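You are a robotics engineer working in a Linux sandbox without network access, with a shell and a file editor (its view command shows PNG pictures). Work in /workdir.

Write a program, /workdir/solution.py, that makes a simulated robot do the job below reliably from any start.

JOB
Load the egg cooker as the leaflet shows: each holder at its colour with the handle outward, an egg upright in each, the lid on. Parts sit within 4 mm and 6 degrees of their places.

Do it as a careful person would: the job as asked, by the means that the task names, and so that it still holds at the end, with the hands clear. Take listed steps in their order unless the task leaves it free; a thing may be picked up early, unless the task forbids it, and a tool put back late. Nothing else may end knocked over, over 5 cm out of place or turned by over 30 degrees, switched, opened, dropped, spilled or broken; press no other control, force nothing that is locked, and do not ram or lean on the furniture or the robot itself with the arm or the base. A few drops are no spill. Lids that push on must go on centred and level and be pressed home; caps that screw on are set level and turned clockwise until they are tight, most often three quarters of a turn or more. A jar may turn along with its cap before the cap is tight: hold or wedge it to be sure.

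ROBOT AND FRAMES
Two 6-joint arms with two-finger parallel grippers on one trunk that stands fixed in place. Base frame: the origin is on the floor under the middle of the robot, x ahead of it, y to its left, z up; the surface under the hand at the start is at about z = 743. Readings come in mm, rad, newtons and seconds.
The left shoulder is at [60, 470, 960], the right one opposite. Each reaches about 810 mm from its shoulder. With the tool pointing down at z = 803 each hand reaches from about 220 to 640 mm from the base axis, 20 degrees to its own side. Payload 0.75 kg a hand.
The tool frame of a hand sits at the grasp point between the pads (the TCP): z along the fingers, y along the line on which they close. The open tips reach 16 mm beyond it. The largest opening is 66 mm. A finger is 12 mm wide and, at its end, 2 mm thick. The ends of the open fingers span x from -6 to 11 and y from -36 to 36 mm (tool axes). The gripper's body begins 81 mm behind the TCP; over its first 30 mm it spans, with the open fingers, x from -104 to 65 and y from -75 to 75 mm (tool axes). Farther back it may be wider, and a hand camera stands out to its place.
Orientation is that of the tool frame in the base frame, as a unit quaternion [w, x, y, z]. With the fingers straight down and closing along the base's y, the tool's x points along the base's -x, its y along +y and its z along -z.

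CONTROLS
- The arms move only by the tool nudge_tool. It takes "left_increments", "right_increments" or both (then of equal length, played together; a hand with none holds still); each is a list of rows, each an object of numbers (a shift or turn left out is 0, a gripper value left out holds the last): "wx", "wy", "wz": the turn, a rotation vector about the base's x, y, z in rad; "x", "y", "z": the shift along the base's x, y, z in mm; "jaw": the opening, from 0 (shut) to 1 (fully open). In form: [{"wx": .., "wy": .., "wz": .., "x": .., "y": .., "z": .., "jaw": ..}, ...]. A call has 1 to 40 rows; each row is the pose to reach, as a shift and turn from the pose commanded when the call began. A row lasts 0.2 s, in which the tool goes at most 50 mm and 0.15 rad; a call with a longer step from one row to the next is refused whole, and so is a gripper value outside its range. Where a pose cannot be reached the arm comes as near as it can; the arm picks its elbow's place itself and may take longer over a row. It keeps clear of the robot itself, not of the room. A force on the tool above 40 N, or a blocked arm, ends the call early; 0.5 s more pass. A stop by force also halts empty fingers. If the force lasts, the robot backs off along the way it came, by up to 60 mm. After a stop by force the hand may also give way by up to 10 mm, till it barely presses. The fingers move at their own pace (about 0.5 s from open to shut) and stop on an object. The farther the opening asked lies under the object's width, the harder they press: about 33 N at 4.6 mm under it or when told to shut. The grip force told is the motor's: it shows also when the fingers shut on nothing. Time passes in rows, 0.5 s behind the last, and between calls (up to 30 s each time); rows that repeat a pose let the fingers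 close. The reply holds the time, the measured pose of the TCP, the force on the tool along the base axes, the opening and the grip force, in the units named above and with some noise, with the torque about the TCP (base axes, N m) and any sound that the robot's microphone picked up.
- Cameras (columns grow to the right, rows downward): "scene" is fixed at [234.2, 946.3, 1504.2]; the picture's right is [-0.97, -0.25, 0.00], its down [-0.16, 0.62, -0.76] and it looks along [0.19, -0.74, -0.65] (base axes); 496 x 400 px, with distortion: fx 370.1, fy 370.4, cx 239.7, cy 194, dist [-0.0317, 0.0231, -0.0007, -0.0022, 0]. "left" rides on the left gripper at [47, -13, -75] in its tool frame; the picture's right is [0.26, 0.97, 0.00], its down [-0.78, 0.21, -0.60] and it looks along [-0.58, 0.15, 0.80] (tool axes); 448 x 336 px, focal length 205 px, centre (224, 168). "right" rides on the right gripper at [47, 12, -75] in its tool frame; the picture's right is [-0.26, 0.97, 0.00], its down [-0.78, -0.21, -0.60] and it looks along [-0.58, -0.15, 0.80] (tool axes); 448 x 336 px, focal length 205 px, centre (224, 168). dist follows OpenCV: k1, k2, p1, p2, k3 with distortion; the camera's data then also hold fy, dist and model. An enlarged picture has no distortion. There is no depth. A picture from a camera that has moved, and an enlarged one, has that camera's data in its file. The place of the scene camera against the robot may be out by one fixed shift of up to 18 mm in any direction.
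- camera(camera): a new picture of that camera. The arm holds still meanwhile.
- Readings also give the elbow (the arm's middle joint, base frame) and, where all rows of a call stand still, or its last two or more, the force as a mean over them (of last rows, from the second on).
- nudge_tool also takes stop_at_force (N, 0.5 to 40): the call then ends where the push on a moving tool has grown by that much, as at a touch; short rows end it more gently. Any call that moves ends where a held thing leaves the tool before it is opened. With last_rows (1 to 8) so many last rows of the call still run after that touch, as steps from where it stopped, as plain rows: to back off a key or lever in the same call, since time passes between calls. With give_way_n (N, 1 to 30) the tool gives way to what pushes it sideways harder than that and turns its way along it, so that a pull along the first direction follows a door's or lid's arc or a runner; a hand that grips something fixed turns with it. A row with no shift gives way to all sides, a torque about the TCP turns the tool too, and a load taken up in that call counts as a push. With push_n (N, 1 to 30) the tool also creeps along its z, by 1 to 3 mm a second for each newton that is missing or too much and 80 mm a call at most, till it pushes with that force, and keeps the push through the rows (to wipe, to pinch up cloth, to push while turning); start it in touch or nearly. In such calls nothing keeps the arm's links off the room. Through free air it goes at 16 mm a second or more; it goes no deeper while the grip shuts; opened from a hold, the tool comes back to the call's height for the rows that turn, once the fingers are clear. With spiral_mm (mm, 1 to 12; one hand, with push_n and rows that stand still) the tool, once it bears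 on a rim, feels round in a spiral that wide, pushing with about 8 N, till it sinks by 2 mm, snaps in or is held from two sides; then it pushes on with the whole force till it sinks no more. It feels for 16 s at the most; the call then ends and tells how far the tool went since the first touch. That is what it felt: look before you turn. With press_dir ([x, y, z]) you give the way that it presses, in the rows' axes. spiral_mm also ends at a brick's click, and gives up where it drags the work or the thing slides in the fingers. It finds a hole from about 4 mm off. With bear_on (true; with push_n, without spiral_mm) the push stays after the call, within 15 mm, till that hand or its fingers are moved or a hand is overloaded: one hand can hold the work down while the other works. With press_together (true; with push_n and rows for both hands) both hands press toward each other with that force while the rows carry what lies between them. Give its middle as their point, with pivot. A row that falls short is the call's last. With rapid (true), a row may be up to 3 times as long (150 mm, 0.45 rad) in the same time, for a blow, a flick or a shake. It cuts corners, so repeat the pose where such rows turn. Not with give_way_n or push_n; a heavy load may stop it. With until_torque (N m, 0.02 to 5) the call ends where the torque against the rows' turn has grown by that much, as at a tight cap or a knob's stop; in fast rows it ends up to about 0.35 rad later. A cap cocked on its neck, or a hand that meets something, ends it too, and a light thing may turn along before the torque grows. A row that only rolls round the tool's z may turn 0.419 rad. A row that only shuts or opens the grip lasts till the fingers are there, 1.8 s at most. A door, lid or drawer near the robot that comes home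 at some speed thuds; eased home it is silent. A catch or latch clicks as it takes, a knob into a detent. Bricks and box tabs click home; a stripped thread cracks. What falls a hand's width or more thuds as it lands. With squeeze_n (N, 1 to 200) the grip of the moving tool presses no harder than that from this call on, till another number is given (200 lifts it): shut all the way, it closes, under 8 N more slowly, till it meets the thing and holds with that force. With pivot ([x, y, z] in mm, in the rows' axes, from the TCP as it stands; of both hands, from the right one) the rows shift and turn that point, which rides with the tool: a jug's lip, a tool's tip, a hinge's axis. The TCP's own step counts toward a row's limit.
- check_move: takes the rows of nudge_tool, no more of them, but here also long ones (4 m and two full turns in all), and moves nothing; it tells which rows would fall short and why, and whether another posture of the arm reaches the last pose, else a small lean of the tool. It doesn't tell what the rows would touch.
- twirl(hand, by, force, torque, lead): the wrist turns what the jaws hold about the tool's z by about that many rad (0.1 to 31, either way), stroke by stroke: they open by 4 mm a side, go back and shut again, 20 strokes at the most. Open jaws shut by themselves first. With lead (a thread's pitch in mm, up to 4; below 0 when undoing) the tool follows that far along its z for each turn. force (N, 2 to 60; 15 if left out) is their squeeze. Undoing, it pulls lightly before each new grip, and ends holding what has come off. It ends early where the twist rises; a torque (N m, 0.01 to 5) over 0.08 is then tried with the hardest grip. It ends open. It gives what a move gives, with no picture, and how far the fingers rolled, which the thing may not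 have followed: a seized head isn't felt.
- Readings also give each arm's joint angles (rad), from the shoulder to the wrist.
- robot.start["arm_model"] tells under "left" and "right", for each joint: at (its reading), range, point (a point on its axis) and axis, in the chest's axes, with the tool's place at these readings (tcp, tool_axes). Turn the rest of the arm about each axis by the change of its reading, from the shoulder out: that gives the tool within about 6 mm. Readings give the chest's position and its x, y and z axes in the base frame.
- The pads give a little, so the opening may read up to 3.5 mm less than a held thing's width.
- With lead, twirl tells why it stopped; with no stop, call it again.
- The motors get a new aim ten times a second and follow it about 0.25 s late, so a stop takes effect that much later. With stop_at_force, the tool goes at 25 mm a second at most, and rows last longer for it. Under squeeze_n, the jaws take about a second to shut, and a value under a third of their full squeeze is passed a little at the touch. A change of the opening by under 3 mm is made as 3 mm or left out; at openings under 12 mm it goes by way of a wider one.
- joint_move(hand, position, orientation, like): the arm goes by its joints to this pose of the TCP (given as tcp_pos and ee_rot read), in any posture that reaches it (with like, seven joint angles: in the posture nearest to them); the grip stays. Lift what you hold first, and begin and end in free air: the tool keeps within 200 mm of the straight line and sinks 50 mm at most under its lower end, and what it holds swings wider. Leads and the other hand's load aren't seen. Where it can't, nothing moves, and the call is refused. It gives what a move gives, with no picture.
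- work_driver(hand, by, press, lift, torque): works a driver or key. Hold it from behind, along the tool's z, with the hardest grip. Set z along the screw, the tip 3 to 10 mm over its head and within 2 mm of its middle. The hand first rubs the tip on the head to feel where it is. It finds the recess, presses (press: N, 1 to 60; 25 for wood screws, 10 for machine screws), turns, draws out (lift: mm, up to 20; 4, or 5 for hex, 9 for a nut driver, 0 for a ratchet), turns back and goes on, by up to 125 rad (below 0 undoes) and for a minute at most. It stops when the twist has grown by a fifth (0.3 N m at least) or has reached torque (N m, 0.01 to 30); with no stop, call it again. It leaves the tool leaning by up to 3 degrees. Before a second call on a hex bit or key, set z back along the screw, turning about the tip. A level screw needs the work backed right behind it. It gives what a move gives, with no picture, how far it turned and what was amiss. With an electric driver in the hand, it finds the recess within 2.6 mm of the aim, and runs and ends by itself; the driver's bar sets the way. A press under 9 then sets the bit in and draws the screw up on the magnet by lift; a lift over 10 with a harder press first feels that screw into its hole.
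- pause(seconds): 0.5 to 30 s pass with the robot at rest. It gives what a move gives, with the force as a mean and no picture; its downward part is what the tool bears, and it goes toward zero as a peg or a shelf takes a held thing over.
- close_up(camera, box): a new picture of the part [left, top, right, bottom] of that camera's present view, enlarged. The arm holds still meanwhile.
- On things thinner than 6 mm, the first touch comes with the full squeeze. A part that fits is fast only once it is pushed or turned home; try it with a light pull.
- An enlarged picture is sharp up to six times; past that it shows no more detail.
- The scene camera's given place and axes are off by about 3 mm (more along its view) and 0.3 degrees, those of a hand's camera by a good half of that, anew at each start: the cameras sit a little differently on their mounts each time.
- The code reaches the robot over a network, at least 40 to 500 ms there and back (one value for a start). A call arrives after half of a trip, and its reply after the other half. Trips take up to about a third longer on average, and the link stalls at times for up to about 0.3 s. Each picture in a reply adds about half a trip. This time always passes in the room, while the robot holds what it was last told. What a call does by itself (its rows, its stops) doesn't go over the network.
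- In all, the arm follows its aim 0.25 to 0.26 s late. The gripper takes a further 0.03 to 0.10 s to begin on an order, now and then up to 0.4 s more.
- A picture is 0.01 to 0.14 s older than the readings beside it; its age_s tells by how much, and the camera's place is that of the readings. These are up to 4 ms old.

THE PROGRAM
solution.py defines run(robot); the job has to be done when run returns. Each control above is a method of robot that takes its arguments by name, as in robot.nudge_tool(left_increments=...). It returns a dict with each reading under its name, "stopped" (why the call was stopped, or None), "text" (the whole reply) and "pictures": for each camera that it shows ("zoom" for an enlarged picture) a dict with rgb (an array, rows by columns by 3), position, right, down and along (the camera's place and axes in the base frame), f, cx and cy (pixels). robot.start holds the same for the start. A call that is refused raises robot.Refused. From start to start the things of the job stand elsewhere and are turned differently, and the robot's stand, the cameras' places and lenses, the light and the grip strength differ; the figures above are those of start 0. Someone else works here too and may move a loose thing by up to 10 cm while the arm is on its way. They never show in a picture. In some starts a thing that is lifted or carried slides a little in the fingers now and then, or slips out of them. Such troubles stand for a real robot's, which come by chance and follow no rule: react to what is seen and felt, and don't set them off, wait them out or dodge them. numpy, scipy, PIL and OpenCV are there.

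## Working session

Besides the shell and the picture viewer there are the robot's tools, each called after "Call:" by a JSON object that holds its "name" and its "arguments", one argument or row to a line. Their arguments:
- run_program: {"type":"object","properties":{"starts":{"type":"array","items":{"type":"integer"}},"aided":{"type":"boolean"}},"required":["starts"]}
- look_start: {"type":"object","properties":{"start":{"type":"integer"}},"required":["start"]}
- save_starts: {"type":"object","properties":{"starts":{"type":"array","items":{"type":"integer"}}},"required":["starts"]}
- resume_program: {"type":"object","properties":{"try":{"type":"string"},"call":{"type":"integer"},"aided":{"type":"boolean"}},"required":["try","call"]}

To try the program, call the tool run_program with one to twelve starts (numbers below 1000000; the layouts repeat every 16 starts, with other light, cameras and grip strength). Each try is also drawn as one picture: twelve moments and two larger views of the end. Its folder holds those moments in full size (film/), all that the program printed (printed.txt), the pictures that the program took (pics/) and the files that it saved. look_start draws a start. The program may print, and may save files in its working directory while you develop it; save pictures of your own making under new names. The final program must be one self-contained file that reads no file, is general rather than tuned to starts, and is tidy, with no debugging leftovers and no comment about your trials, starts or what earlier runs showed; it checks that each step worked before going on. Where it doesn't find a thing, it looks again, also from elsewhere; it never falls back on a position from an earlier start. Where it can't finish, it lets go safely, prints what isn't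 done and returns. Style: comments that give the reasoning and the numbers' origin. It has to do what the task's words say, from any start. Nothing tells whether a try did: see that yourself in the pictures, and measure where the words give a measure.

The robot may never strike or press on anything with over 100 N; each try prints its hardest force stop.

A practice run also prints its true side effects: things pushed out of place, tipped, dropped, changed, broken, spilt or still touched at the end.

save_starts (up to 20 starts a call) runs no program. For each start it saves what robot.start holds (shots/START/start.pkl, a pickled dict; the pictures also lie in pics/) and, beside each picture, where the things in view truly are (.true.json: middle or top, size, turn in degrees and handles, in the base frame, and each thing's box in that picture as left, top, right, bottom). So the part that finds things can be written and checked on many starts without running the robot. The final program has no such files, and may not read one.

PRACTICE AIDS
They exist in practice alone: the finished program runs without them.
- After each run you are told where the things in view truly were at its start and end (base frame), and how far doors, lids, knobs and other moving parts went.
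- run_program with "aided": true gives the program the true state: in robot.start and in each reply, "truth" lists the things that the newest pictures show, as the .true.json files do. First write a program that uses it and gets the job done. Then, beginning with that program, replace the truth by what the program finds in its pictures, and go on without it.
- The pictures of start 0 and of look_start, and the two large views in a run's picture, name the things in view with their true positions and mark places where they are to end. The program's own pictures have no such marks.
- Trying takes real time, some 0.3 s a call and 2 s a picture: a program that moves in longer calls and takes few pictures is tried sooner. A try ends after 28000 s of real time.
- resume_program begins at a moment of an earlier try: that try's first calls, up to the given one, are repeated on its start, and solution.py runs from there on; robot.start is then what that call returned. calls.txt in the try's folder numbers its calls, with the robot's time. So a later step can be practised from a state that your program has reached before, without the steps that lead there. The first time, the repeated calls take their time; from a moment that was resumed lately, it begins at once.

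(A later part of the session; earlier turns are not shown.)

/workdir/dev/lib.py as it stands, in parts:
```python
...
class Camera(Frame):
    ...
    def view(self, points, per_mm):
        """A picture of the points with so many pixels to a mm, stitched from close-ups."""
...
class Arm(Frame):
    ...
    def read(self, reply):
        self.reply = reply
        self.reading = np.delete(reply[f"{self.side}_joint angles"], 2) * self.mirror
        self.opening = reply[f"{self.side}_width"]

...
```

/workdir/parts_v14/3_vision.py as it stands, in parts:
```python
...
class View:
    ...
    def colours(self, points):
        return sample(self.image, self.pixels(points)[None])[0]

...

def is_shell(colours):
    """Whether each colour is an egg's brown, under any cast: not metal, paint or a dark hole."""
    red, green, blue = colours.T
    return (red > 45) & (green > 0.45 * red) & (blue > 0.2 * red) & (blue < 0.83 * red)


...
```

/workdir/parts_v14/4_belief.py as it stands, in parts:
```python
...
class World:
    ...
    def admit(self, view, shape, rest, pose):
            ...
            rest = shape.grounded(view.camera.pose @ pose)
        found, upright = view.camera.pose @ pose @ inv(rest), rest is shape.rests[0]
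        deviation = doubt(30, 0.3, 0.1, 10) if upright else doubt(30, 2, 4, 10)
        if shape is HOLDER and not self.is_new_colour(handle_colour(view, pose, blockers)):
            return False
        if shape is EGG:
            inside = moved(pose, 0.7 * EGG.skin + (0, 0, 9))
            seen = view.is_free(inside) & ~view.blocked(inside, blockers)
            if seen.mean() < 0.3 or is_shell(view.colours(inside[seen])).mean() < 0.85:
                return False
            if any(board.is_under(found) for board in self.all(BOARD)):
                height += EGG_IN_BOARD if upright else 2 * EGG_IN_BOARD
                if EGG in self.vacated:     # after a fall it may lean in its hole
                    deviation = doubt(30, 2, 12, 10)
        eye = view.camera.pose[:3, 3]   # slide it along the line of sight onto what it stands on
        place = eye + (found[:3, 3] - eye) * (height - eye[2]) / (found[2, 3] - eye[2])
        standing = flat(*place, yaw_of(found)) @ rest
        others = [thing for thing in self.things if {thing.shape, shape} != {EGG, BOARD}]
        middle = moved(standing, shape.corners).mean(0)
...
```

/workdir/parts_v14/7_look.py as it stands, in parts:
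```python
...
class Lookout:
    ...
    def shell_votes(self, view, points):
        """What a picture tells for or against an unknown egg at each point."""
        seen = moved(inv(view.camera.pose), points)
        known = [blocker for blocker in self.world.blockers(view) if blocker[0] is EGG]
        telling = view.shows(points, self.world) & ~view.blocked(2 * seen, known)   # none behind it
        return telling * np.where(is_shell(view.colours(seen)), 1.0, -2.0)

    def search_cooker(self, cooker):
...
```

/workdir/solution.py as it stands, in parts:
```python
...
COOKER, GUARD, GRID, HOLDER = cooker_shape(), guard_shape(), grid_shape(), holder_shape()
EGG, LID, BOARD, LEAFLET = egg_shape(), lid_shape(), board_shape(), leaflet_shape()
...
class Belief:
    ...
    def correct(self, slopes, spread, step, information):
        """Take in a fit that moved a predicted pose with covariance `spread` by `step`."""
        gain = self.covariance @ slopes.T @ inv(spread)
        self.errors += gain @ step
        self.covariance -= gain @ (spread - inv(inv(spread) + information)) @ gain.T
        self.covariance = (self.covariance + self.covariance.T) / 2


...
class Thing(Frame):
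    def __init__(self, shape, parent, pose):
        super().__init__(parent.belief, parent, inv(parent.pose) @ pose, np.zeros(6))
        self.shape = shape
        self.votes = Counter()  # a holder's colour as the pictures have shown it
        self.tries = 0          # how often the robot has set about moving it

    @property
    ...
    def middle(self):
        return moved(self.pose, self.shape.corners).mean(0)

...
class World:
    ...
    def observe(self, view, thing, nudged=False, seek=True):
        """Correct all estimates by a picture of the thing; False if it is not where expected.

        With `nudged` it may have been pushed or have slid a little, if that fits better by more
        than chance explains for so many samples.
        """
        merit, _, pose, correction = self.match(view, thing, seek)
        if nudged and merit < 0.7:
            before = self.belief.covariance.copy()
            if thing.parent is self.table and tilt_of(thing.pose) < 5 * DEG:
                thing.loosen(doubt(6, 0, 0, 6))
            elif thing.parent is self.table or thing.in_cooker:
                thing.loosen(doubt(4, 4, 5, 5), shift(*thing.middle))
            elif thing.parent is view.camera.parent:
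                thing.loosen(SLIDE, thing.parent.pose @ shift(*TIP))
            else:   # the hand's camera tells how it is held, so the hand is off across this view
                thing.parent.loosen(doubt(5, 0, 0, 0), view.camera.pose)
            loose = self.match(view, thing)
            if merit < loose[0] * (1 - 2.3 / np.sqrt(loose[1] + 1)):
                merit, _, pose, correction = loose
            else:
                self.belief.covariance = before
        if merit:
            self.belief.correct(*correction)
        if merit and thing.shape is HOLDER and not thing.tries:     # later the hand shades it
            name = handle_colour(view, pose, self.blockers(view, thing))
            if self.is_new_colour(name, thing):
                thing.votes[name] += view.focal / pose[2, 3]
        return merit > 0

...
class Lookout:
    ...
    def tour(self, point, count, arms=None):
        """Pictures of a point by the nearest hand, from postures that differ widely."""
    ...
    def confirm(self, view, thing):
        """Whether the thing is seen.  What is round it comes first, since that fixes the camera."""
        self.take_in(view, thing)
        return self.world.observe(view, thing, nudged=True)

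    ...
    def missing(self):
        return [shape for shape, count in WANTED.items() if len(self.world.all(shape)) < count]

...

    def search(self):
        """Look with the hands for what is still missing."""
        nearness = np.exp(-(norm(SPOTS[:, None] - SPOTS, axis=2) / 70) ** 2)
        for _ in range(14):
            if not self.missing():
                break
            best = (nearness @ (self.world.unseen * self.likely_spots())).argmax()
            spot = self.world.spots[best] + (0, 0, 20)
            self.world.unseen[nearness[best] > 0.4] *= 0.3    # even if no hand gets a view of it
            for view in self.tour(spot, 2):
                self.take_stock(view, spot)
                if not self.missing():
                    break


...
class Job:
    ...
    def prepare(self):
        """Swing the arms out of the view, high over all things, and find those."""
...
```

```bash
cd /workdir; sed -n 130,265p parts/5_arm.py; cat parts/8_transfer.py
```

```text
    def room(self, joints, opening, things):
        """The least distance of the hand and the forearm from the things and the table."""
        tool, wrist, elbow = self.forward(joints)
        points = moved(np.float32(tool), np.float32(hand_skin(opening)))
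        rooms = [clearance(points, things), points[..., 2].min(-1) - self.world.height,
                 clearance(np.linspace(wrist, elbow, 9, axis=-2), things, 70) - 45]
        for thing in things:    # a handle is so slim that it could pass between those points
            if thing.shape is HOLDER and norm(tool[:, :3, 3] - thing.middle, axis=1).min() < 200:
                rooms.append(hand_distance(moved(inv(tool) @ thing.pose, HANDLE), opening) - 1)
        return np.minimum.reduce(rooms)

    def lead(self, joints, directions):
        """By how much the command has to lead the joints, against gravity and friction.

        Weights (kg), softness (rad per N m) and friction (rad) are fitted to slow moves.
        """
        def energy(angles):
            tool, wrist, elbow = self.forward(angles)
            return 0.00981 * (0.86 * elbow[..., 2] + 0.88 * wrist[..., 2] + 0.32 * tool[..., 2, 3])
        load = (energy(joints[:, None] + 1e-4 * np.eye(6)) - energy(joints)[:, None]) / 1e-4
        friction = (3.7, 3.2, 4.5, 2.5, 2, 4.5) + np.abs(load) * (0, 1.25, 1.1, 0, 0, 0)
        return (load * (0, 2.8, 2.8, 4, 4, 0) + directions * friction) / 1000

    def at_ease(self):
        """The command that holds the arm where it is without straining against anything."""
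        return np.clip(self.reading + self.lead(self.reading[None], 0)[0], LOWEST, HIGHEST)

    def take_over(self):
        """Command the present pose outright, since rows count from the commanded pose.

        That is unknown at first, and a stop of either arm resets it for both.
        """
        self.command = self.at_ease()
        pose = self.forward(self.command, as_read=True)[0]
        turn = np.roll(Rotation.from_matrix(pose[:3, :3]).as_quat(), 1)
        try:
            self.read(self.robot.joint_move(
                hand=self.side, position=pose[:3, 3].tolist(), orientation=turn.tolist(),
                like=np.insert(self.command * self.mirror, 2, 0).tolist()))
        except self.robot.Refused:
            debug_say("joint_move refused")  # DEBUG
            self.command = self.reading

    def send(self, commands, opening=None, **options):
        """One call of nudge_tool, with a row for each set of commanded joint angles."""
        poses = self.forward(np.vstack([self.command, commands]), as_read=True)[0]
        steps = np.c_[poses[1:, :3, 3] - poses[0, :3, 3], untwist(poses[1:] @ inv(poses[0]))[:, 3:]]
        jaw = {} if opening is None else {"jaw": float(np.clip(opening / FULL_OPENING, 0, 1))}
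        rows = [dict(zip(("x", "y", "z", "wx", "wy", "wz"), row), **jaw) for row in steps.tolist()]
        before = self.reading
        try:
            self.read(self.robot.nudge_tool(**{f"{self.side}_increments": rows}, **options))
            stop = self.reply["stopped"] or next((key for key in self.reply if "reach" in key), "")
        except self.robot.Refused as refusal:
            stop = refusal
        self.command = commands[-1]
        self.tool.fade(0.98 * np.exp(-norm(self.reading - before)), SLACK)
        debug_send(self, commands, opening, options)  # DEBUG
        if stop:
            self.take_over()
            raise Trouble(f"the {self.side} arm did not finish its move: {stop}")

    def in_rows(self, start, path, pace, turn):
        """Joint angles along a path, so dense that the tool goes and turns no more than this."""
        track = [start]
        for goal in path:
            poses = self.forward(np.linspace(track[-1], goal, 21))[0]
            steps = untwist(inv(poses[:-1]) @ poses[1:])
            rows = 20 * max(norm(steps[:, :3], axis=1).max() / pace,
                            norm(steps[:, 3:], axis=1).max() / turn)
            track += list(np.linspace(track[-1], goal, int(rows) + 2)[1:])
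        return np.array(track)

    def follow(self, path, pace, opening=None):
        """Move through true joint angles, with the tool going up to `pace` mm in a row."""
        if not self.allows(np.array(path), -0.4).all():
            raise Trouble(f"the {self.side} arm cannot reach that pose")
        track = self.in_rows(self.joints, path, pace, 0.09) - self.belief.errors[self.slot]
        directions = np.clip(np.diff(track, axis=0) / 0.001, -1, 1)
        commands = np.clip(track[1:] + self.lead(track[1:], directions), LOWEST, HIGHEST)
        commands = self.in_rows(self.command, commands, 48, 0.13)[1:]   # a row's own limits
        # A call's turn is a single rotation vector, so it has to stay well under half a turn.
        for part in np.array_split(commands, np.ceil(len(commands) / 26)):
            self.send(part, opening)

    def settle(self, tool, points, tolerance, keen=(0, 0, 0)):
        """Correct the pose until these points of the tool are within `tolerance` of their aims.

        Height counts half, and a miss along the direction `keen` threefold.
        """
        goal, extra = self.inverse(tool), 0
        for attempt in range(14):
            miss = moved(tool, points) - moved(self.tool.pose, points)
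            miss = np.maximum(norm(miss * (1, 1, 0.5), axis=1), 3 * np.abs(miss @ keen))
            debug_settle(self, tool, miss)  # DEBUG
            if miss.max() < tolerance * max(1, attempt / 7):    # friction scatters by about 0.6 mm
                break
            before = goal - self.joints
            self.follow([goal + extra], 10)
            after = goal - self.joints      # a joint that sticks is urged on
            extra = np.where(before * after > 0, extra + np.clip(0.6 * after, -0.003, 0.003), 0)

    def press(self, tool, depth):
        """Aim below a pose, by the joints that a force from below would load.

        Aiming straight down would bend the wrist on as well and drag the thing by about 2 mm.
        """
        joints = self.inverse(tool)
        slopes = (self.forward(joints + 1e-4 * np.eye(6))[0][:, 2, 3]
                  - self.forward(joints)[0][2, 3]) / 1e-4
        self.follow([joints - depth * slopes / (slopes @ slopes)], 3)

    def grip(self, opening, **options):
        """Work the fingers.  They shake the arm, which would creep if it were under strain."""
        self.send(self.at_ease()[None])
        self.send(np.tile(self.command, (3, 1)), opening, **options)

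    def hide(self, view, opening=None):
        """Leave out of a view what this arm covers in it."""
        back = inv(view.camera.pose)
        for finger in finger_sections(opening or self.opening, FINGER[:, 0]):
            for piece in np.concatenate([finger[:-1], finger[1:]], 1):
                view.cover(moved(back @ self.tool.pose, piece), 6)
        if view.camera is not self.camera:
            view.cover(moved(back @ self.tool.pose, HAND.skin), 6)
            _, wrist, elbow = self.forward(self.joints)
            for link in moved(back, np.array([[wrist, elbow], [elbow, self.shoulder]])):
                view.cover(link, 45 * view.focal / max(link[:, 2].min(), 200))

    def look(self):
        picture = self.robot.camera(camera=self.side)["pictures"][self.side]
        view = View(picture["rgb"], self.camera.focal, self.camera.centre, self.camera)
        self.hide(view)
        return view


# ------------------------------------------------------------------------------- moving things

EGG_SQUEEZE = 12    # twenty times an egg's weight, and well under what cracks a shell


class Transfer:
    """One arm's handling of one thing, from the grasp to the release."""

    def __init__(self, lookout, arm, thing, start):
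        self.lookout, self.planner, self.world = lookout, lookout.planner, lookout.world
        self.arm, self.thing = arm, thing
        self.place, self.turn = start, np.eye(4)    # whence the thing comes, later where it goes
        self.aim = None                             # the tool's pose there

    def grasp(self, hold, width):
        """Go to the thing, looking on the way whether it is still there, and shut the fingers."""
        arm, thing = self.arm, self.thing
        self.aim = thing.pose @ hold
        gap = self.planner.widest_gap(arm, thing, self.aim, width)
        arm.hold = hold  # DEBUG

        def way():
            return self.planner.way_back(arm, thing.pose @ hold)

        self.planner.travel(arm, arm.inverse(way()[-1]), width + gap)
        for steps in ([3, 2], [1], []):
            self.check_table(arm.look())
            if steps:
                arm.follow(arm.inverse(way()[steps]), 20)
        arm.settle(way()[1], TIP[None], gap / 6)
        arm.follow(arm.inverse(way()[:1]), 8)
        is_egg = thing.shape is EGG
        for tries_left in (2, 1, 0):
            # A finger that meets a standing egg 1 mm early rolls it by over 2 degrees.
            arm.settle(way()[0], TIP[None], 1.2, way()[0][:3, 1] * is_egg)
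            debug_say(f"bend {100 * (arm.joints[2] - BEND):.0f}", "at grasp", untwist(inv(way()[0]) @ arm.tool.pose) / doubt(1, 1, 1, 1))  # DEBUG
            arm.grip(0, squeeze_n=EGG_SQUEEZE if is_egg else 200)
            debug_say("closed", arm.opening, untwist(inv(way()[0]) @ arm.tool.pose) / doubt(1, 1, 1, 1), debug_truth(arm, thing) if thing.shape is EGG else "")  # DEBUG
            # The arm may creep while the fingers shut, and leave them too near an edge.  Then they
            # take a new grip, except on an egg, which might fall over meanwhile.
            if is_egg or not tries_left or norm((inv(way()[0]) @ arm.tool.pose)[:3:2, 3]) < 3.5:
                break
            arm.grip(width + NARROW_GAP)
        # The pads give by up to 3.5 mm, and the width is known to within about 3.
        if not max(width - 6, width / 2) < arm.opening < width + 3:
            raise Trouble(f"the fingers shut to {arm.opening} mm instead of on the {thing}")
        tips = arm.tool.pose @ shift(*TIP)      # the fingers have centred the thing between them
        off_centre = (inv(tips) @ way()[0] @ shift(*TIP))[1, 3]
        thing.attach(arm.tool, shift(*-off_centre * tips[:3, 1]) @ thing.pose)
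        thing.loosen(np.r_[1, 0.3, 1, np.full(3, 1.5 * DEG)], tips)
        arm.held = thing

    def check_table(self, view):
        """Make sure that nobody has moved the thing or one of its neighbours."""
        thing, world = self.thing, self.world
        doubtful = [other for other in self.lookout.take_in(view, thing)
                    if other.parent is world.table and other.shape in GRASPS
                    and norm(other.middle - thing.middle) < 150]
        if world.share_in_view(view, thing) > 0.3:
            doubtful.insert(0, thing)
        for other in doubtful:
            seen = world.observe(view, other, nudged=True) or self.seen_from_afar(other)
            if not seen and other.parent is world.table:
                world.forget(other)
                raise Trouble(f"the {other} is no longer where it was")

    def seen_from_afar(self, thing):
        return self.lookout.confirm(self.lookout.overview(thing.surroundings(12), 2), thing)

    def check_hold(self, thorough=False):
        """Measure how the thing sits in the fingers, since it may have slid."""
        arm, thing = self.arm, self.thing
        thing.loosen(SLIDE / 6, arm.tool.pose @ shift(*TIP))
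        if thorough:    # no weight takes up the play about the shoulder's upright axis
            arm.tool.loosen(doubt(0, 0, 0, 0.4), arm.stand.pose)
        view = arm.look()
        seen = self.lookout.confirm(view, thing)
        # An egg that a handle hides has not slid for that, and from afar its tilt shows poorly.
        if not seen and (thing.shape is not EGG or self.world.share_in_view(view, thing) > 0.4):
            thing.loosen(SLIDE, arm.tool.pose @ shift(*TIP))
        if thorough or not seen:
            seen |= self.seen_from_afar(thing)
        debug_say("in hand", seen, arm.opening, untwist(arm.hold @ thing.local) / doubt(1, 1, 1, 1), debug_truth(arm, thing) if thorough else "")  # DEBUG
        return seen

    def lift(self):
        """Raise the thing out of its place, and make sure that it has come along."""
        arm = self.arm
        arm.follow(arm.nearest_joints(self.planner.way_up(arm, arm.tool.pose, self.place)[1:]), 12)
        if not self.check_hold():
            raise Trouble(f"the {self.thing} is not seen in the hand")

    def costs(self, place):
        """The cost of each turn with which the thing, as it is held, can be left at the place."""
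        return self.planner.access(self.arm, self.thing, place, inv(self.thing.local)[None],
                                   np.array([self.arm.opening]))[:, 0]

    def aim_at(self, place, most=np.inf):
        """Choose the thing's turn at the place: the nearest of the good ones within `most` rad."""
        swing = norm(untwist(inv(place.pose @ place.turns()) @ self.thing.pose)[:, 3:], axis=1)
        costs = np.where(swing < most, self.costs(place) + 0.02 * swing, np.inf)
        debug_say("put costs", costs.min())  # DEBUG
        turn = place.turns()[costs.argmin()]
        self.aim = place.pose @ turn @ inv(self.thing.local)
        if not np.isfinite(costs.min()):
            raise Trouble(f"the {self.thing} does not fit its place as it is held")
        self.place, self.turn = place, turn

    def tool(self, rise=0.0):
        """The tool's pose that holds the thing so far above its place."""
        x, y, _ = np.multiply.outer(self.place.mouth, np.greater(rise, 5))
        return shift(x, y, rise) @ self.place.pose @ self.turn @ inv(self.thing.local)

    def height(self):
        return self.thing.pose[2, 3] - self.place.pose[2, 3]

    def move_to(self, rise, pace):
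        heights = np.linspace(self.height(), rise, 2 + int(abs(self.height() - rise) / 10))[1:]
        self.arm.follow(self.arm.inverse(self.tool(heights)), pace)
        debug_say("down", rise, self.place.error(self.thing), self.arm.reply[self.arm.side + "_wrist_force"])  # DEBUG

    def steady(self, rise):
        """Bring the underside's corners to within 1.2 mm, under the 2 mm of play in a close fit."""
        underside = moved(self.thing.local, self.thing.shape.corners[::2])
        self.arm.settle(self.tool(rise), underside, 1.2)
        debug_say("hover", self.place.error(self.thing))  # DEBUG

    def carry_over(self, place):
        """Carry the thing to just above the place."""
        arm = self.arm
        self.aim_at(place)
        self.planner.travel(arm, arm.inverse(self.planner.way_up(arm, self.tool(), place)[-1]))
        self.check_hold(thorough=True)
        self.aim_at(place)
        arm.follow(arm.inverse(self.planner.way_up(arm, self.tool(), place)[:0:-1]), 12)

    def put(self, place):
        """Lower the thing into the place; where it catches, try again."""
        self.carry_over(place)
        for _ in range(4):
            self.check_hold(thorough=True)
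            if self.enter() and self.touch_down():
                return self.release()
            self.move_to(place.depth + 8, 8)
            self.aim_at(place, 0.1)     # catching may have turned it in the fingers
        raise Trouble(f"the {self.thing} does not go down into its place")

    def rake(self, catch, places):
        """Hook the thing into another one and draw that along."""
        arm = self.arm
        self.carry_over(places[0])
        self.check_table(arm.look())
        self.check_hold(thorough=True)
        self.steady(self.place.depth + 5)
        debug_say("hook", debug_truth(arm, self.thing), debug_truth(arm, catch))  # DEBUG
        self.move_to(0, 3)
        tools = np.array([place.pose for place in places]) @ self.turn @ inv(self.thing.local)
        arm.follow(arm.nearest_joints(tools), 6)
        catch.attach(self.world.table, places[-1].pose @ inv(places[0].local))
        catch.loosen(doubt(12, 0.3, 0.1, 15))
        debug_say("dragged", self.height(), debug_truth(arm, self.thing), debug_truth(arm, catch))  # DEBUG

    def set_right(self, place):
        """Correct a thing that is in its place already, without taking it out."""
        self.aim_at(place)
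        if not self.touch_down():
            raise Trouble(f"the {self.thing} does not go down into its place")
        self.release()

    def enter(self):
        """Lower the thing past the edge at which a close fit begins; False if it catches there,
        which shows as half the way not made or as a tilt of half the tolerance."""
        depth = self.place.depth
        self.steady(depth + 6)
        if depth > 15:
            self.move_to(depth - 12, 5)
            self.check_hold()
            if self.height() > depth - 6 or norm(self.place.error(self.thing)[3:5]) > 3:
                return False
            self.move_to(6, 8)
        return True

    def touch_down(self):
        """Set the thing on its support; False if it stays higher than measuring can explain."""
        self.steady(4)
        if self.thing.shape is EGG and not self.place.in_cooker:
            # Dragged along the table by 2 mm an egg tips over, so it is let go just above it.
            for rise in (1.5, 1, 0.5, 0):
                if self.height() > 1.8:
                    self.move_to(rise, 3)
        elif self.place.drop:
            self.steady(0)
        else:
            self.move_to(0, 3)
            for depth in (2.5, 4.5, 7):     # until the thing stays behind the command
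                self.arm.press(self.tool(), depth)
                debug_say("press", depth, self.place.error(self.thing), self.arm.reply[self.arm.side + "_wrist_force"])  # DEBUG
                if self.height() > 2.2 - depth:
                    break
        return self.height() < (5 if self.place.in_cooker else 9)

    def let_go(self, support):
        """Open the fingers as wide as there is room for."""
        arm, thing = self.arm, self.thing
        arm.held = None
        thing.attach(support, thing.pose)
        thing.loosen(doubt(1.5, 1.5, 2, 2), shift(*thing.middle))
        arm.grip(arm.opening + self.planner.widest_gap(arm, thing, arm.tool.pose, arm.opening))

    def come_to_rest(self):
        """Expect what the place does to a thing that is let go: a ring centres, a floor levels.

        The lid is left to be measured in full, since a rib on the rim would tilt it only little.
        """
        thing, place = self.thing, self.place
        local = inv(place.pose) @ thing.pose
        if thing.shape is EGG and place.in_cooker:
            thing.attach(place.parent, place.rest)
            thing.loosen(doubt(0.6, 0.8, 2.5, 0), place.rest @ shift(z=EGG_WAIST))
            place.parent.loosen(doubt(1, 0, 0, 1))      # the light holder may have given way
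        elif thing.shape is not LID and tilt_of(place.pose) < 1:
            thing.attach(place.parent, place.pose @ flat(*local[:2, 3], 0, yaw_of(local)))
            thing.loosen(doubt(2.5, 0.3, 1.5 if thing.shape is EGG else 0.1, 2))

    def release(self):
        """Let go, draw back, and see whether the thing has stayed."""
        arm, thing = self.arm, self.thing
        debug_say("before release", debug_truth(arm, thing) if thing.shape is EGG else "")  # DEBUG
        self.let_go(self.place.parent)
        self.come_to_rest()
        way = arm.nearest_joints(self.planner.way_back(arm, arm.tool.pose))
        arm.follow(way[1:3], 10)
        seen = self.lookout.confirm(arm.look(), thing)
        arm.follow(way[3:], 20)
        debug_say("left", seen, self.place.error(thing), debug_truth(arm, thing))  # DEBUG
        if not seen and thing.shape is EGG and not thing.in_cooker:
            self.world.forget(thing)    # if it lies, it would pass for upright from some sides
            raise Trouble("the egg may have fallen over")
        if not seen and not self.lookout.look_again(thing):
            raise Trouble(f"the {thing} did not stay where it was put")

    def abandon(self):
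        """After a trouble: put down what the hand still holds, and get clear."""
        arm, thing, place = self.arm, self.thing, self.place
        self.planner.failures.append(self.aim)
        if arm.held:
            arm.grip(0)
            if arm.opening > 2:
                return self.set_aside()
            arm.held = None
            if place.in_cooker and norm(place.error(thing)[:2]) < 15:   # it may have fallen in
                thing.attach(place.parent, place.rest @ self.turn)
                thing.loosen(doubt(3, 3, 6, 3), shift(*thing.middle))
                self.get_clear()
                return self.lookout.look_again(thing)
            self.world.forget(thing)
        self.get_clear()

    def set_aside(self, near=None):
        """Lift the thing straight out and put it on the table: standing, lying or as it hangs."""
        arm, thing = self.arm, self.thing
        rise = self.planner.cruise() - thing.surroundings(0)[:, 2].min()
        if rise > 0:
            arm.follow(arm.nearest_joints(shift(z=np.linspace(0, rise, 8)[1:]) @ arm.tool.pose), 12)
        if self.check_hold(thorough=True):
            stops = [*(self.planner.stops(thing, near) if near else ()), *self.planner.stops(thing)]
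            for place in sorted(stops, key=lambda stop: tilt_of(stop.pose) > 1):
                if np.isfinite(self.costs(place).min()):
                    return self.put(place)
        for spot in self.planner.free_spots(thing, arm)[:1]:
            above = shift(*(spot - thing.middle)[:2]) @ arm.tool.pose
            self.planner.travel(arm, arm.nearest_joints(above))
            self.lay_down()
            return self.world.forget(thing)
        raise Trouble(f"there is no place to set the {thing} down")

    def get_clear(self):
        arm = self.arm
        if arm.tool.pose[2, 3] < self.planner.cruise() + 10:
            arm.grip(arm.opening + NARROW_GAP)
            arm.follow(arm.nearest_joints(self.planner.way_back(arm, arm.tool.pose)[1:]), 15)

    def lay_down(self):
        """As a last resort, lower the thing where it is until something bears it, and let go."""
        arm = self.arm
        if arm.held:
            drop = self.thing.surroundings(0)[:, 2].min() - self.world.height
            with contextlib.suppress(Trouble):
                for tool in shift(z=-np.arange(0, drop + 3, 3)) @ arm.tool.pose:
                    arm.follow(arm.nearest_joints(tool[None]), 3)
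                    if arm.tool.pose[2, 3] > tool[2, 3] + 4:
                        break
            self.let_go(self.world.table)
        self.get_clear()
```

```bash
cd /workdir; export OMP_NUM_THREADS=1; cat dev/ed.py; cat dev/t_prep.py; cat build.py; for d in runs/065_*; do echo $d $(stat -c %y $d/pics/000_scene.png | cut -c12-19) $(stat -c %y $d/film.png | cut -c12-19) $(ls $d/pics/*.png | wc -l) $(tail -1 $d/calls.txt | cut -c1-50); done
python3 - <<'E'
def rep(f,a,b):
    s=open(f).read(); assert s.count(a)==1,(f,a); open(f,'w').write(s.replace(a,b))
rep('parts/3_vision.py','''def is_shell(colours):
    """Whether each colour is an egg's brown, under any cast: not metal, paint or a dark hole."""
    red, green, blue = colours.T
    return (red > 45) & (green > 0.45 * red) & (blue > 0.2 * red) & (blue < 0.83 * red)
''','''def shell_evidence(colours):
    """Which colours are an egg's brown, under any cast, and which are metal, paint or a dark hole.

    Where strong light has burnt the picture out, a colour that is not brown tells nothing.
    """
    red, green, blue = colours.T
    brown = (red > 45) & (green > 0.45 * red) & (blue > 0.2 * red) & (blue < 0.83 * red)
    return brown, ~brown & (red < 245)
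''')
rep('parts/4_belief.py','''            if seen.mean() < 0.3 or is_shell(view.colours(inside[seen])).mean() < 0.85:
                return False
''','''            brown, foreign = shell_evidence(view.colours(inside))
            if seen.mean() < 0.3 or brown[seen].mean() < 0.4 or foreign[seen].mean() > 0.15:
                return False
''')
rep('parts/7_look.py','''        return telling * np.where(is_shell(view.colours(seen)), 1.0, -2.0)
''','''        brown, foreign = shell_evidence(view.colours(seen))
        return telling * (brown - 2.0 * foreign)
''')
E
grep -n "is_shell" parts/*; grep -n "^def sample" -A8 parts/*.py; python3 build.py dev/t_prep.py
```

```text
def rep(path,old,new,count=1):
    path='/workdir/parts/'+path.removesuffix('.py')+'.py' if not path.startswith('/') else path
    s=open(path).read()
    assert s.count(old)>=1,('not found',old[:60])
    assert count==0 or s.count(old)==count,('count',s.count(old),old[:60])
    open(path,'w').write(s.replace(old,new))
def between(path,start,end,new):
    """replace from `start` up to (not including) `end`"""
    path='/workdir/parts/'+path.removesuffix('.py')+'.py' if not path.startswith('/') else path
    s=open(path).read();assert s.count(start)==1,(s.count(start),start)
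    i=s.index(start);j=s.index(end,i+1) if end else len(s)
    open(path,'w').write(s[:i]+new+s[j:])
DBG.update(settle=False, eggs=False, cap=9000, draw=False)
def run(robot):
    job = Job(robot)
    job.prepare()
    debug_save(job)
    print([(str(t), t.middle.round()) for t in job.world.things])
"""python3 build.py [final | extra.py ...]  -> solution.py ; also writes dev/lib.py"""
import sys,glob,re
parts=sorted(glob.glob('/workdir/parts/[0-9]*.py'))
src=''.join(open(p).read() for p in parts)
dbg=open('/workdir/parts/debug.py').read()
open('/workdir/dev/lib.py','w').write(src+'\n'+dbg)
if sys.argv[1:]==['final']:
    out=''.join(l for l in src.splitlines(True) if not l.rstrip().endswith('# DEBUG')).rstrip()+'\n'
elif sys.argv[1:]==['lib']: sys.exit()
else:
    out=src+'\n'+dbg+''.join(open(p).read() for p in sys.argv[1:])
compile(out,'solution.py','exec')
open('/workdir/solution.py','w').write(out)
print(len(out.splitlines()),'lines')
runs/065_start930012 00:00:00 00:00:00 320 1074 2112.0 s nudge_tool
runs/065_start930013 00:00:00 00:00:00 1113 3090 7771.0 s nudge_tool
runs/065_start930014 00:00:00 00:00:00 315 1118 2347.0 s nudge_tool
runs/065_start930015 00:00:00 00:00:00 298 1147 2546.4 s nudge_tool
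runs/065_start930016 00:00:00 00:00:00 244 429 866.2 s nudge_tool
runs/065_start930017 00:00:00 00:00:00 312 528 1097.9 s nudge_tool
runs/065_start930018 00:00:00 00:00:00 292 1018 1814.7 s nudge_tool
runs/065_start930019 00:00:00 00:00:00 323 1045 2185.8 s nudge_tool
runs/065_start930020 00:00:00 00:00:00 383 1232 2418.2 s nudge_tool
runs/065_start930021 00:00:00 00:00:00 309 1065 1917.1 s nudge_tool
runs/065_start930022 00:00:00 00:00:00 297 1037 1886.7 s nudge_tool
runs/065_start930023 00:00:00 00:00:00 332 1070 2184.5 s nudge_tool
parts/3_vision.py:10:def sample(image, pixels, method=cv2.INTER_LINEAR, border=cv2.BORDER_CONSTANT):
parts/3_vision.py-11-    """The image's values at a table of pixel positions."""
parts/3_vision.py-12-    if not np.size(pixels):
parts/3_vision.py-13-        return np.zeros(np.shape(pixels)[:2] + image.shape[2:])
parts/3_vision.py-14-    return cv2.remap(image, np.asarray(pixels, np.float32), None, method, borderMode=border)
parts/3_vision.py-15-
parts/3_vision.py-16-
parts/3_vision.py-17-class View:
parts/3_vision.py-18-    """An undistorted picture.  Poses given to it are those of a shape in the camera's frame.
2607 lines
```

Call:
{"name": "run_program", "arguments": {
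  "starts": [930016],
  "aided": true
}}

```text
start 930016: the program ran to its end; ended at 229 s after 79 calls; force stops 0; side effects: none; picture: runs/067_start930016/film.png
truly, at the start (base frame, mm): element guard middle [271.0, 272.0, 751.0], turned 39.0 degrees; holder grid middle [564.0, 351.0, 760.0], turned 69.0 degrees; red egg holder middle [641.0, -173.0, 791.0], turned 75.0 degrees; brown egg middle [503.0, -405.0, 768.0], turned -63.0 degrees; yellow egg holder middle [338.0, 41.0, 791.0], turned -119.0 degrees; brown egg middle [533.0, -464.0, 768.0], turned -63.0 degrees; green egg holder middle [552.0, -212.0, 791.0], turned 117.0 degrees; brown egg middle [562.0, -375.0, 768.0], turned -63.0 degrees; blue egg holder middle [464.0, -261.0, 791.0], turned -83.0 degrees; brown egg middle [592.0, -434.0, 768.0], turned -63.0 degrees; white egg holder middle [590.0, -53.0, 791.0], turned -50.0 degrees; brown egg middle [774.0, -271.0, 762.0], turned -164.0 degrees; black egg holder middle [364.0, -203.0, 791.0], turned 152.0 degrees; brown egg middle [700.0, -253.0, 762.0], turned -104.0 degrees; cooker lid middle [667.0, 592.0, 750.0], turned -176.0 degrees; egg board middle [577.0, -404.0, 744.0], turned -63.0 degrees
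truly, at the end (base frame, mm): element guard middle [271.0, 272.0, 751.0], turned 39.0 degrees; holder grid middle [564.0, 351.0, 760.0], turned 69.0 degrees; red egg holder middle [641.0, -173.0, 791.0], turned 75.0 degrees; brown egg middle [503.0, -405.0, 768.0], turned -63.0 degrees; yellow egg holder middle [338.0, 41.0, 791.0], turned -119.0 degrees; brown egg middle [533.0, -464.0, 768.0], turned -63.0 degrees; green egg holder middle [552.0, -212.0, 791.0], turned 117.0 degrees; brown egg middle [562.0, -375.0, 768.0], turned -63.0 degrees; blue egg holder middle [464.0, -261.0, 791.0], turned -83.0 degrees; brown egg middle [592.0, -434.0, 768.0], turned -63.0 degrees; white egg holder middle [590.0, -53.0, 791.0], turned -50.0 degrees; brown egg middle [774.0, -271.0, 762.0], turned -164.0 degrees; black egg holder middle [364.0, -203.0, 791.0], turned 152.0 degrees; brown egg middle [700.0, -253.0, 762.0], turned -104.0 degrees; cooker lid middle [667.0, 592.0, 750.0], turned -176.0 degrees; egg board middle [577.0, -404.0, 744.0], turned -63.0 degrees
[('cooker', array([486.,  94., 789.])), ('leaflet', array([831., 122., 864.])), ('element guard', array([ 441., -698.,  751.])), ('holder grid', array([565., 354., 759.])), ('lid', array([669., 596., 750.])), ('egg board', array([ 579., -402.,  744.])), ('egg', array([ 777., -269.,  763.])), ('egg', array([ 703., -251.,  763.])), ('egg', array([ 595., -433.,  769.])), ('egg', array([ 506., -404.,  769.])), ('egg', array([ 565., -374.,  769.])), ('egg', array([ 536., -463.,  769.])), ('yellow holder', array([339.,  43., 791.])), ('blue holder', array([ 467., -260.,  791.])), ('black holder', array([ 365., -201.,  791.])), ('red holder', array([ 643., -171.,  791.])), ('green holder', array([ 554., -211.,  791.])),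 ('white holder', array([591., -50., 791.]))]
```

```bash
cd /workdir; python3 build.py final; ls runs | tail -1; d=runs/$(ls runs | tail -1); ls $d | head -20; grep -h -E "found|forget|search|cooker " $d/*.txt | cut -c1-160 | head -60
```

```text
2449 lines
067_start930016
calls.txt
film
film.png
job00.pkl
log.txt
pics
printed.txt
solution.py
[15] found cooker [484.9  98.4 796.6] 0
[15] found leaflet [827.  130.9 870.2] 0
[15] found element guard [ 439.3 -693.4  758.9] 0
[15] found holder grid [566.3 359.5 768.2] 0
[15] found lid [668.5 600.3 758. ] 0
[15] found egg board [ 577.4 -397.   752.2] 0
[15] found egg [ 776.1 -264.4  770.9] 0
[15] found egg [ 701.4 -246.8  771. ] 0
[15] found egg [ 593.4 -428.3  777. ] 0
[15] found egg [ 504.7 -400.2  776.9] 0
[15] found egg [ 563.5 -369.8  776.9] 0
[15] found egg [ 534.6 -458.7  776.9] 0
[15] found yellow holder [338.3  47.9 799.2] 0
[15] found blue holder [ 465.5 -254.6  799. ] 0
[15] found black holder [ 364.1 -196.1  799.1] 0
[15] found red holder [ 641.3 -166.3  799.2] 0
[15] found green holder [ 552.7 -205.5  799.1] 0
[151] cooker [486.6  93.3 733. ] -86.849048409616 [ 8.  9.  8.  7.  9. 10.] [3 4 5 0 1 2]
[151] search [ 550.  -226.7  753.2] ['holder']
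[182] search [590.  333.5 753.3] ['holder']
[211] search [590.  -66.2 753.8] ['holder']
[229] found white holder [591.5 -50.1 790.9] 0
```

```bash
cd /workdir; export OMP_NUM_THREADS=1; python3 - <<'E'
import sys; sys.path.insert(0,'dev')
from ed import *
rep('4_belief','''        self.tries = 0          # how often the robot has set about moving it
''','''        self.witnesses = set()  # the cameras that have seen it
        self.tries = 0          # how often the robot has set about moving it
''')
rep('4_belief','''            self.belief.correct(*correction)
        if merit and thing''','''            self.belief.correct(*correction)
            thing.witnesses.add(view.camera)
        if merit and thing''')
rep('7_look','''    def search(self):
        """Look with the hands for what is still missing."""
        nearness''','''    def is_doubtful(self, thing):
        """Whether the hands fail to see a flat thing that only the scene camera has seen so far.

        From a single side the floor's tiles or other clutter can pass for one.
        """
        return (thing.shape in (GUARD, GRID, LID) and thing.witnesses == {self.scene}
                and not any(self.confirm(view, thing) for view in self.tour(thing.middle, 2)))

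    def search(self):
        """Look for what is missing or doubtful.  A doubtful find stands if there is no better."""
        doubtful = list(filter(self.is_doubtful, self.world.things))
        self.world.things = [thing for thing in self.world.things if thing not in doubtful]
        self.sweep()
        self.world.things += [thing for thing in doubtful if thing.shape in self.missing()]

    def sweep(self):
        """Look with the hands at the likeliest spots until nothing is missing."""
        nearness''')
E
python3 build.py final; cp solution.py dev/final_068.py; cp -r parts parts_v15; awk 'length>100' solution.py; python3 /tmp/names.py | grep -v "unused local"
python3 - <<'E'
s=open('/workdir/solution.py').read()
s=s.replace('''        job.prepare()
''','''        job.prepare()
        if "truth" in robot.start:
            return print([(str(thing), thing.middle.round()) for thing in job.world.things])
''')
open('/workdir/solution.py','w').write(s)
E
tail -14 solution.py
```

```text
2466 lines
unused top []
unused methods []
unused attrs set()
        print("Not in place: " + ", ".join(undone) if undone else "The egg cooker is loaded.")


def run(robot):
    job = Job(robot)
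    try:
        job.prepare()
        if "truth" in robot.start:
            return print([(str(thing), thing.middle.round()) for thing in job.world.things])
        job.load()
    except (Trouble, robot.Refused, np.linalg.LinAlgError) as trouble:
        print("Giving up:", trouble)
    finally:
        job.finish()
```

Call:
{"name": "run_program", "arguments": {
  "starts": [930016,930013],
  "aided": true
}}

```text
start 930016: the program ran to its end; ended at 314 s after 104 calls; force stops 0; side effects: none; picture: runs/068_start930016/film.png
truly, at the start (base frame, mm): element guard middle [271.0, 272.0, 751.0], turned 39.0 degrees; holder grid middle [564.0, 351.0, 760.0], turned 69.0 degrees; red egg holder middle [641.0, -173.0, 791.0], turned 75.0 degrees; brown egg middle [503.0, -405.0, 768.0], turned -63.0 degrees; yellow egg holder middle [338.0, 41.0, 791.0], turned -119.0 degrees; brown egg middle [533.0, -464.0, 768.0], turned -63.0 degrees; green egg holder middle [552.0, -212.0, 791.0], turned 117.0 degrees; brown egg middle [562.0, -375.0, 768.0], turned -63.0 degrees; blue egg holder middle [464.0, -261.0, 791.0], turned -83.0 degrees; brown egg middle [592.0, -434.0, 768.0], turned -63.0 degrees; white egg holder middle [590.0, -53.0, 791.0], turned -50.0 degrees; brown egg middle [774.0, -271.0, 762.0], turned -164.0 degrees; black egg holder middle [364.0, -203.0, 791.0], turned 152.0 degrees; brown egg middle [700.0, -253.0, 762.0], turned -104.0 degrees; cooker lid middle [667.0, 592.0, 750.0], turned -176.0 degrees; egg board middle [577.0, -404.0, 744.0], turned -63.0 degrees
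truly, at the end (base frame, mm): element guard middle [271.0, 272.0, 751.0], turned 39.0 degrees; holder grid middle [564.0, 351.0, 760.0], turned 69.0 degrees; red egg holder middle [641.0, -173.0, 791.0], turned 75.0 degrees; brown egg middle [503.0, -405.0, 768.0], turned -63.0 degrees; yellow egg holder middle [338.0, 41.0, 791.0], turned -119.0 degrees; brown egg middle [533.0, -464.0, 768.0], turned -63.0 degrees; green egg holder middle [552.0, -212.0, 791.0], turned 117.0 degrees; brown egg middle [562.0, -375.0, 768.0], turned -63.0 degrees; blue egg holder middle [464.0, -261.0, 791.0], turned -83.0 degrees; brown egg middle [592.0, -434.0, 768.0], turned -63.0 degrees; white egg holder middle [590.0, -53.0, 791.0], turned -50.0 degrees; brown egg middle [774.0, -271.0, 762.0], turned -164.0 degrees; black egg holder middle [364.0, -203.0, 791.0], turned 152.0 degrees; brown egg middle [700.0, -253.0, 762.0], turned -104.0 degrees; cooker lid middle [667.0, 592.0, 750.0], turned -176.0 degrees
[('cooker', array([487.,  95., 788.])), ('leaflet', array([831., 123., 863.])), ('holder grid', array([566., 355., 759.])), ('lid', array([670., 597., 750.])), ('egg', array([ 778., -268.,  762.])), ('egg', array([ 703., -250.,  762.])), ('yellow holder', array([340.,  44., 790.])), ('blue holder', array([ 467., -258.,  790.])), ('black holder', array([ 366., -200.,  790.])), ('red holder', array([ 643., -170.,  790.])), ('green holder', array([ 554., -210.,  790.])), ('white holder', array([592., -49., 790.])), ('egg board', array([ 580., -401.,  743.])), ('egg', array([ 596., -431.,  768.])), ('egg', array([ 566., -372.,  768.])), ('egg', array([ 507., -402.,  768.])), ('egg', array([ 537., -461.,  768.])), ('element guard', array([272., 275., 750.]))]
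Not in place: the element guard, the holder grid, the holder for the black mark, the holder for the white mark, the holder for the blue mark, the holder for the green mark, the holder for the yellow mark, the holder for the red mark, the egg for the black mark, the egg for the white mark, the egg for the blue mark, the egg for the green mark, the egg for the yellow mark, the egg for the red mark, the lid

start 930013: the program ran to its end; ended at 169 s after 67 calls; force stops 0; side effects: none; picture: runs/068_start930013/film.png
truly, at the start (base frame, mm): element guard middle [400.0, 402.0, 760.0], turned -16.0 degrees; holder grid middle [769.0, 363.0, 769.0], turned -129.0 degrees; red egg holder middle [568.0, -255.0, 800.0], turned 89.0 degrees; brown egg middle [284.0, -343.0, 771.0], turned -37.0 degrees; yellow egg holder middle [332.0, -19.0, 800.0], turned -2.0 degrees; brown egg middle [317.0, -424.0, 771.0], turned 86.0 degrees; green egg holder middle [626.0, -179.0, 800.0], turned 81.0 degrees; brown egg middle [597.0, -341.0, 777.0], turned -99.0 degrees; blue egg holder middle [450.0, -276.0, 800.0], turned 1.0 degrees; brown egg middle [559.0, -490.0, 771.0], turned 24.0 degrees; white egg holder middle [590.0, -77.0, 800.0], turned 115.0 degrees; brown egg middle [663.0, -351.0, 777.0], turned -99.0 degrees; black egg holder middle [417.0, -130.0, 800.0], turned -96.0 degrees; brown egg middle [653.0, -416.0, 777.0], turned -99.0 degrees; cooker lid middle [590.0, 638.0, 759.0], turned 158.0 degrees; egg board middle [592.0, -374.0, 753.0], turned -99.0 degrees
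truly, at the end (base frame, mm): element guard middle [400.0, 402.0, 760.0], turned -16.0 degrees; holder grid middle [769.0, 363.0, 769.0], turned -129.0 degrees; red egg holder middle [568.0, -255.0, 800.0], turned 89.0 degrees; brown egg middle [284.0, -343.0, 771.0], turned -37.0 degrees; yellow egg holder middle [332.0, -19.0, 800.0], turned -2.0 degrees; brown egg middle [317.0, -424.0, 771.0], turned 86.0 degrees; green egg holder middle [626.0, -179.0, 800.0], turned 81.0 degrees; brown egg middle [597.0, -341.0, 777.0], turned -99.0 degrees; blue egg holder middle [450.0, -276.0, 800.0], turned 1.0 degrees; brown egg middle [559.0, -490.0, 771.0], turned 24.0 degrees; white egg holder middle [590.0, -77.0, 800.0], turned 115.0 degrees; brown egg middle [663.0, -351.0, 777.0], turned -99.0 degrees; black egg holder middle [417.0, -130.0, 800.0], turned -96.0 degrees; brown egg middle [653.0, -416.0, 777.0], turned -99.0 degrees; cooker lid middle [590.0, 638.0, 759.0], turned 158.0 degrees
[('cooker', array([546.,  92., 798.])), ('leaflet', array([790., -34., 873.])), ('element guard', array([398., 405., 761.])), ('holder grid', array([768., 368., 769.])), ('lid', array([588., 642., 760.])), ('egg board', array([ 594., -371.,  753.])), ('egg', array([ 319., -423.,  772.])), ('egg', array([ 562., -489.,  772.])), ('egg', array([ 285., -343.,  772.])), ('egg', array([ 655., -415.,  778.])), ('egg', array([ 665., -349.,  778.])), ('egg', array([ 600., -340.,  778.])), ('yellow holder', array([332., -17., 801.])), ('red holder', array([ 569., -253.,  800.])), ('black holder', array([ 417., -129.,  800.])), ('blue holder', array([ 452., -274.,  800.])), ('green holder', array([ 627., -177.,  800.])), ('white holder', array([590., -74., 800.]))]
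Not in place: the element guard, the holder grid, the holder for the black mark, the holder for the white mark, the holder for the blue mark, the holder for the green mark, the holder for the yellow mark, the holder for the red mark, the egg for the black mark, the egg for the white mark, the egg for the blue mark, the egg for the green mark, the egg for the yellow mark, the egg for the red mark, the lid
```

```bash
cd /workdir; cp dev/final_068.py solution.py; grep -n -i -E "debug|truth|pickle" solution.py; tail -11 solution.py
```

```text
def run(robot):
    job = Job(robot)
    try:
        job.prepare()
        job.load()
    except (Trouble, robot.Refused, np.linalg.LinAlgError) as trouble:
        print("Giving up:", trouble)
    finally:
        job.finish()
```

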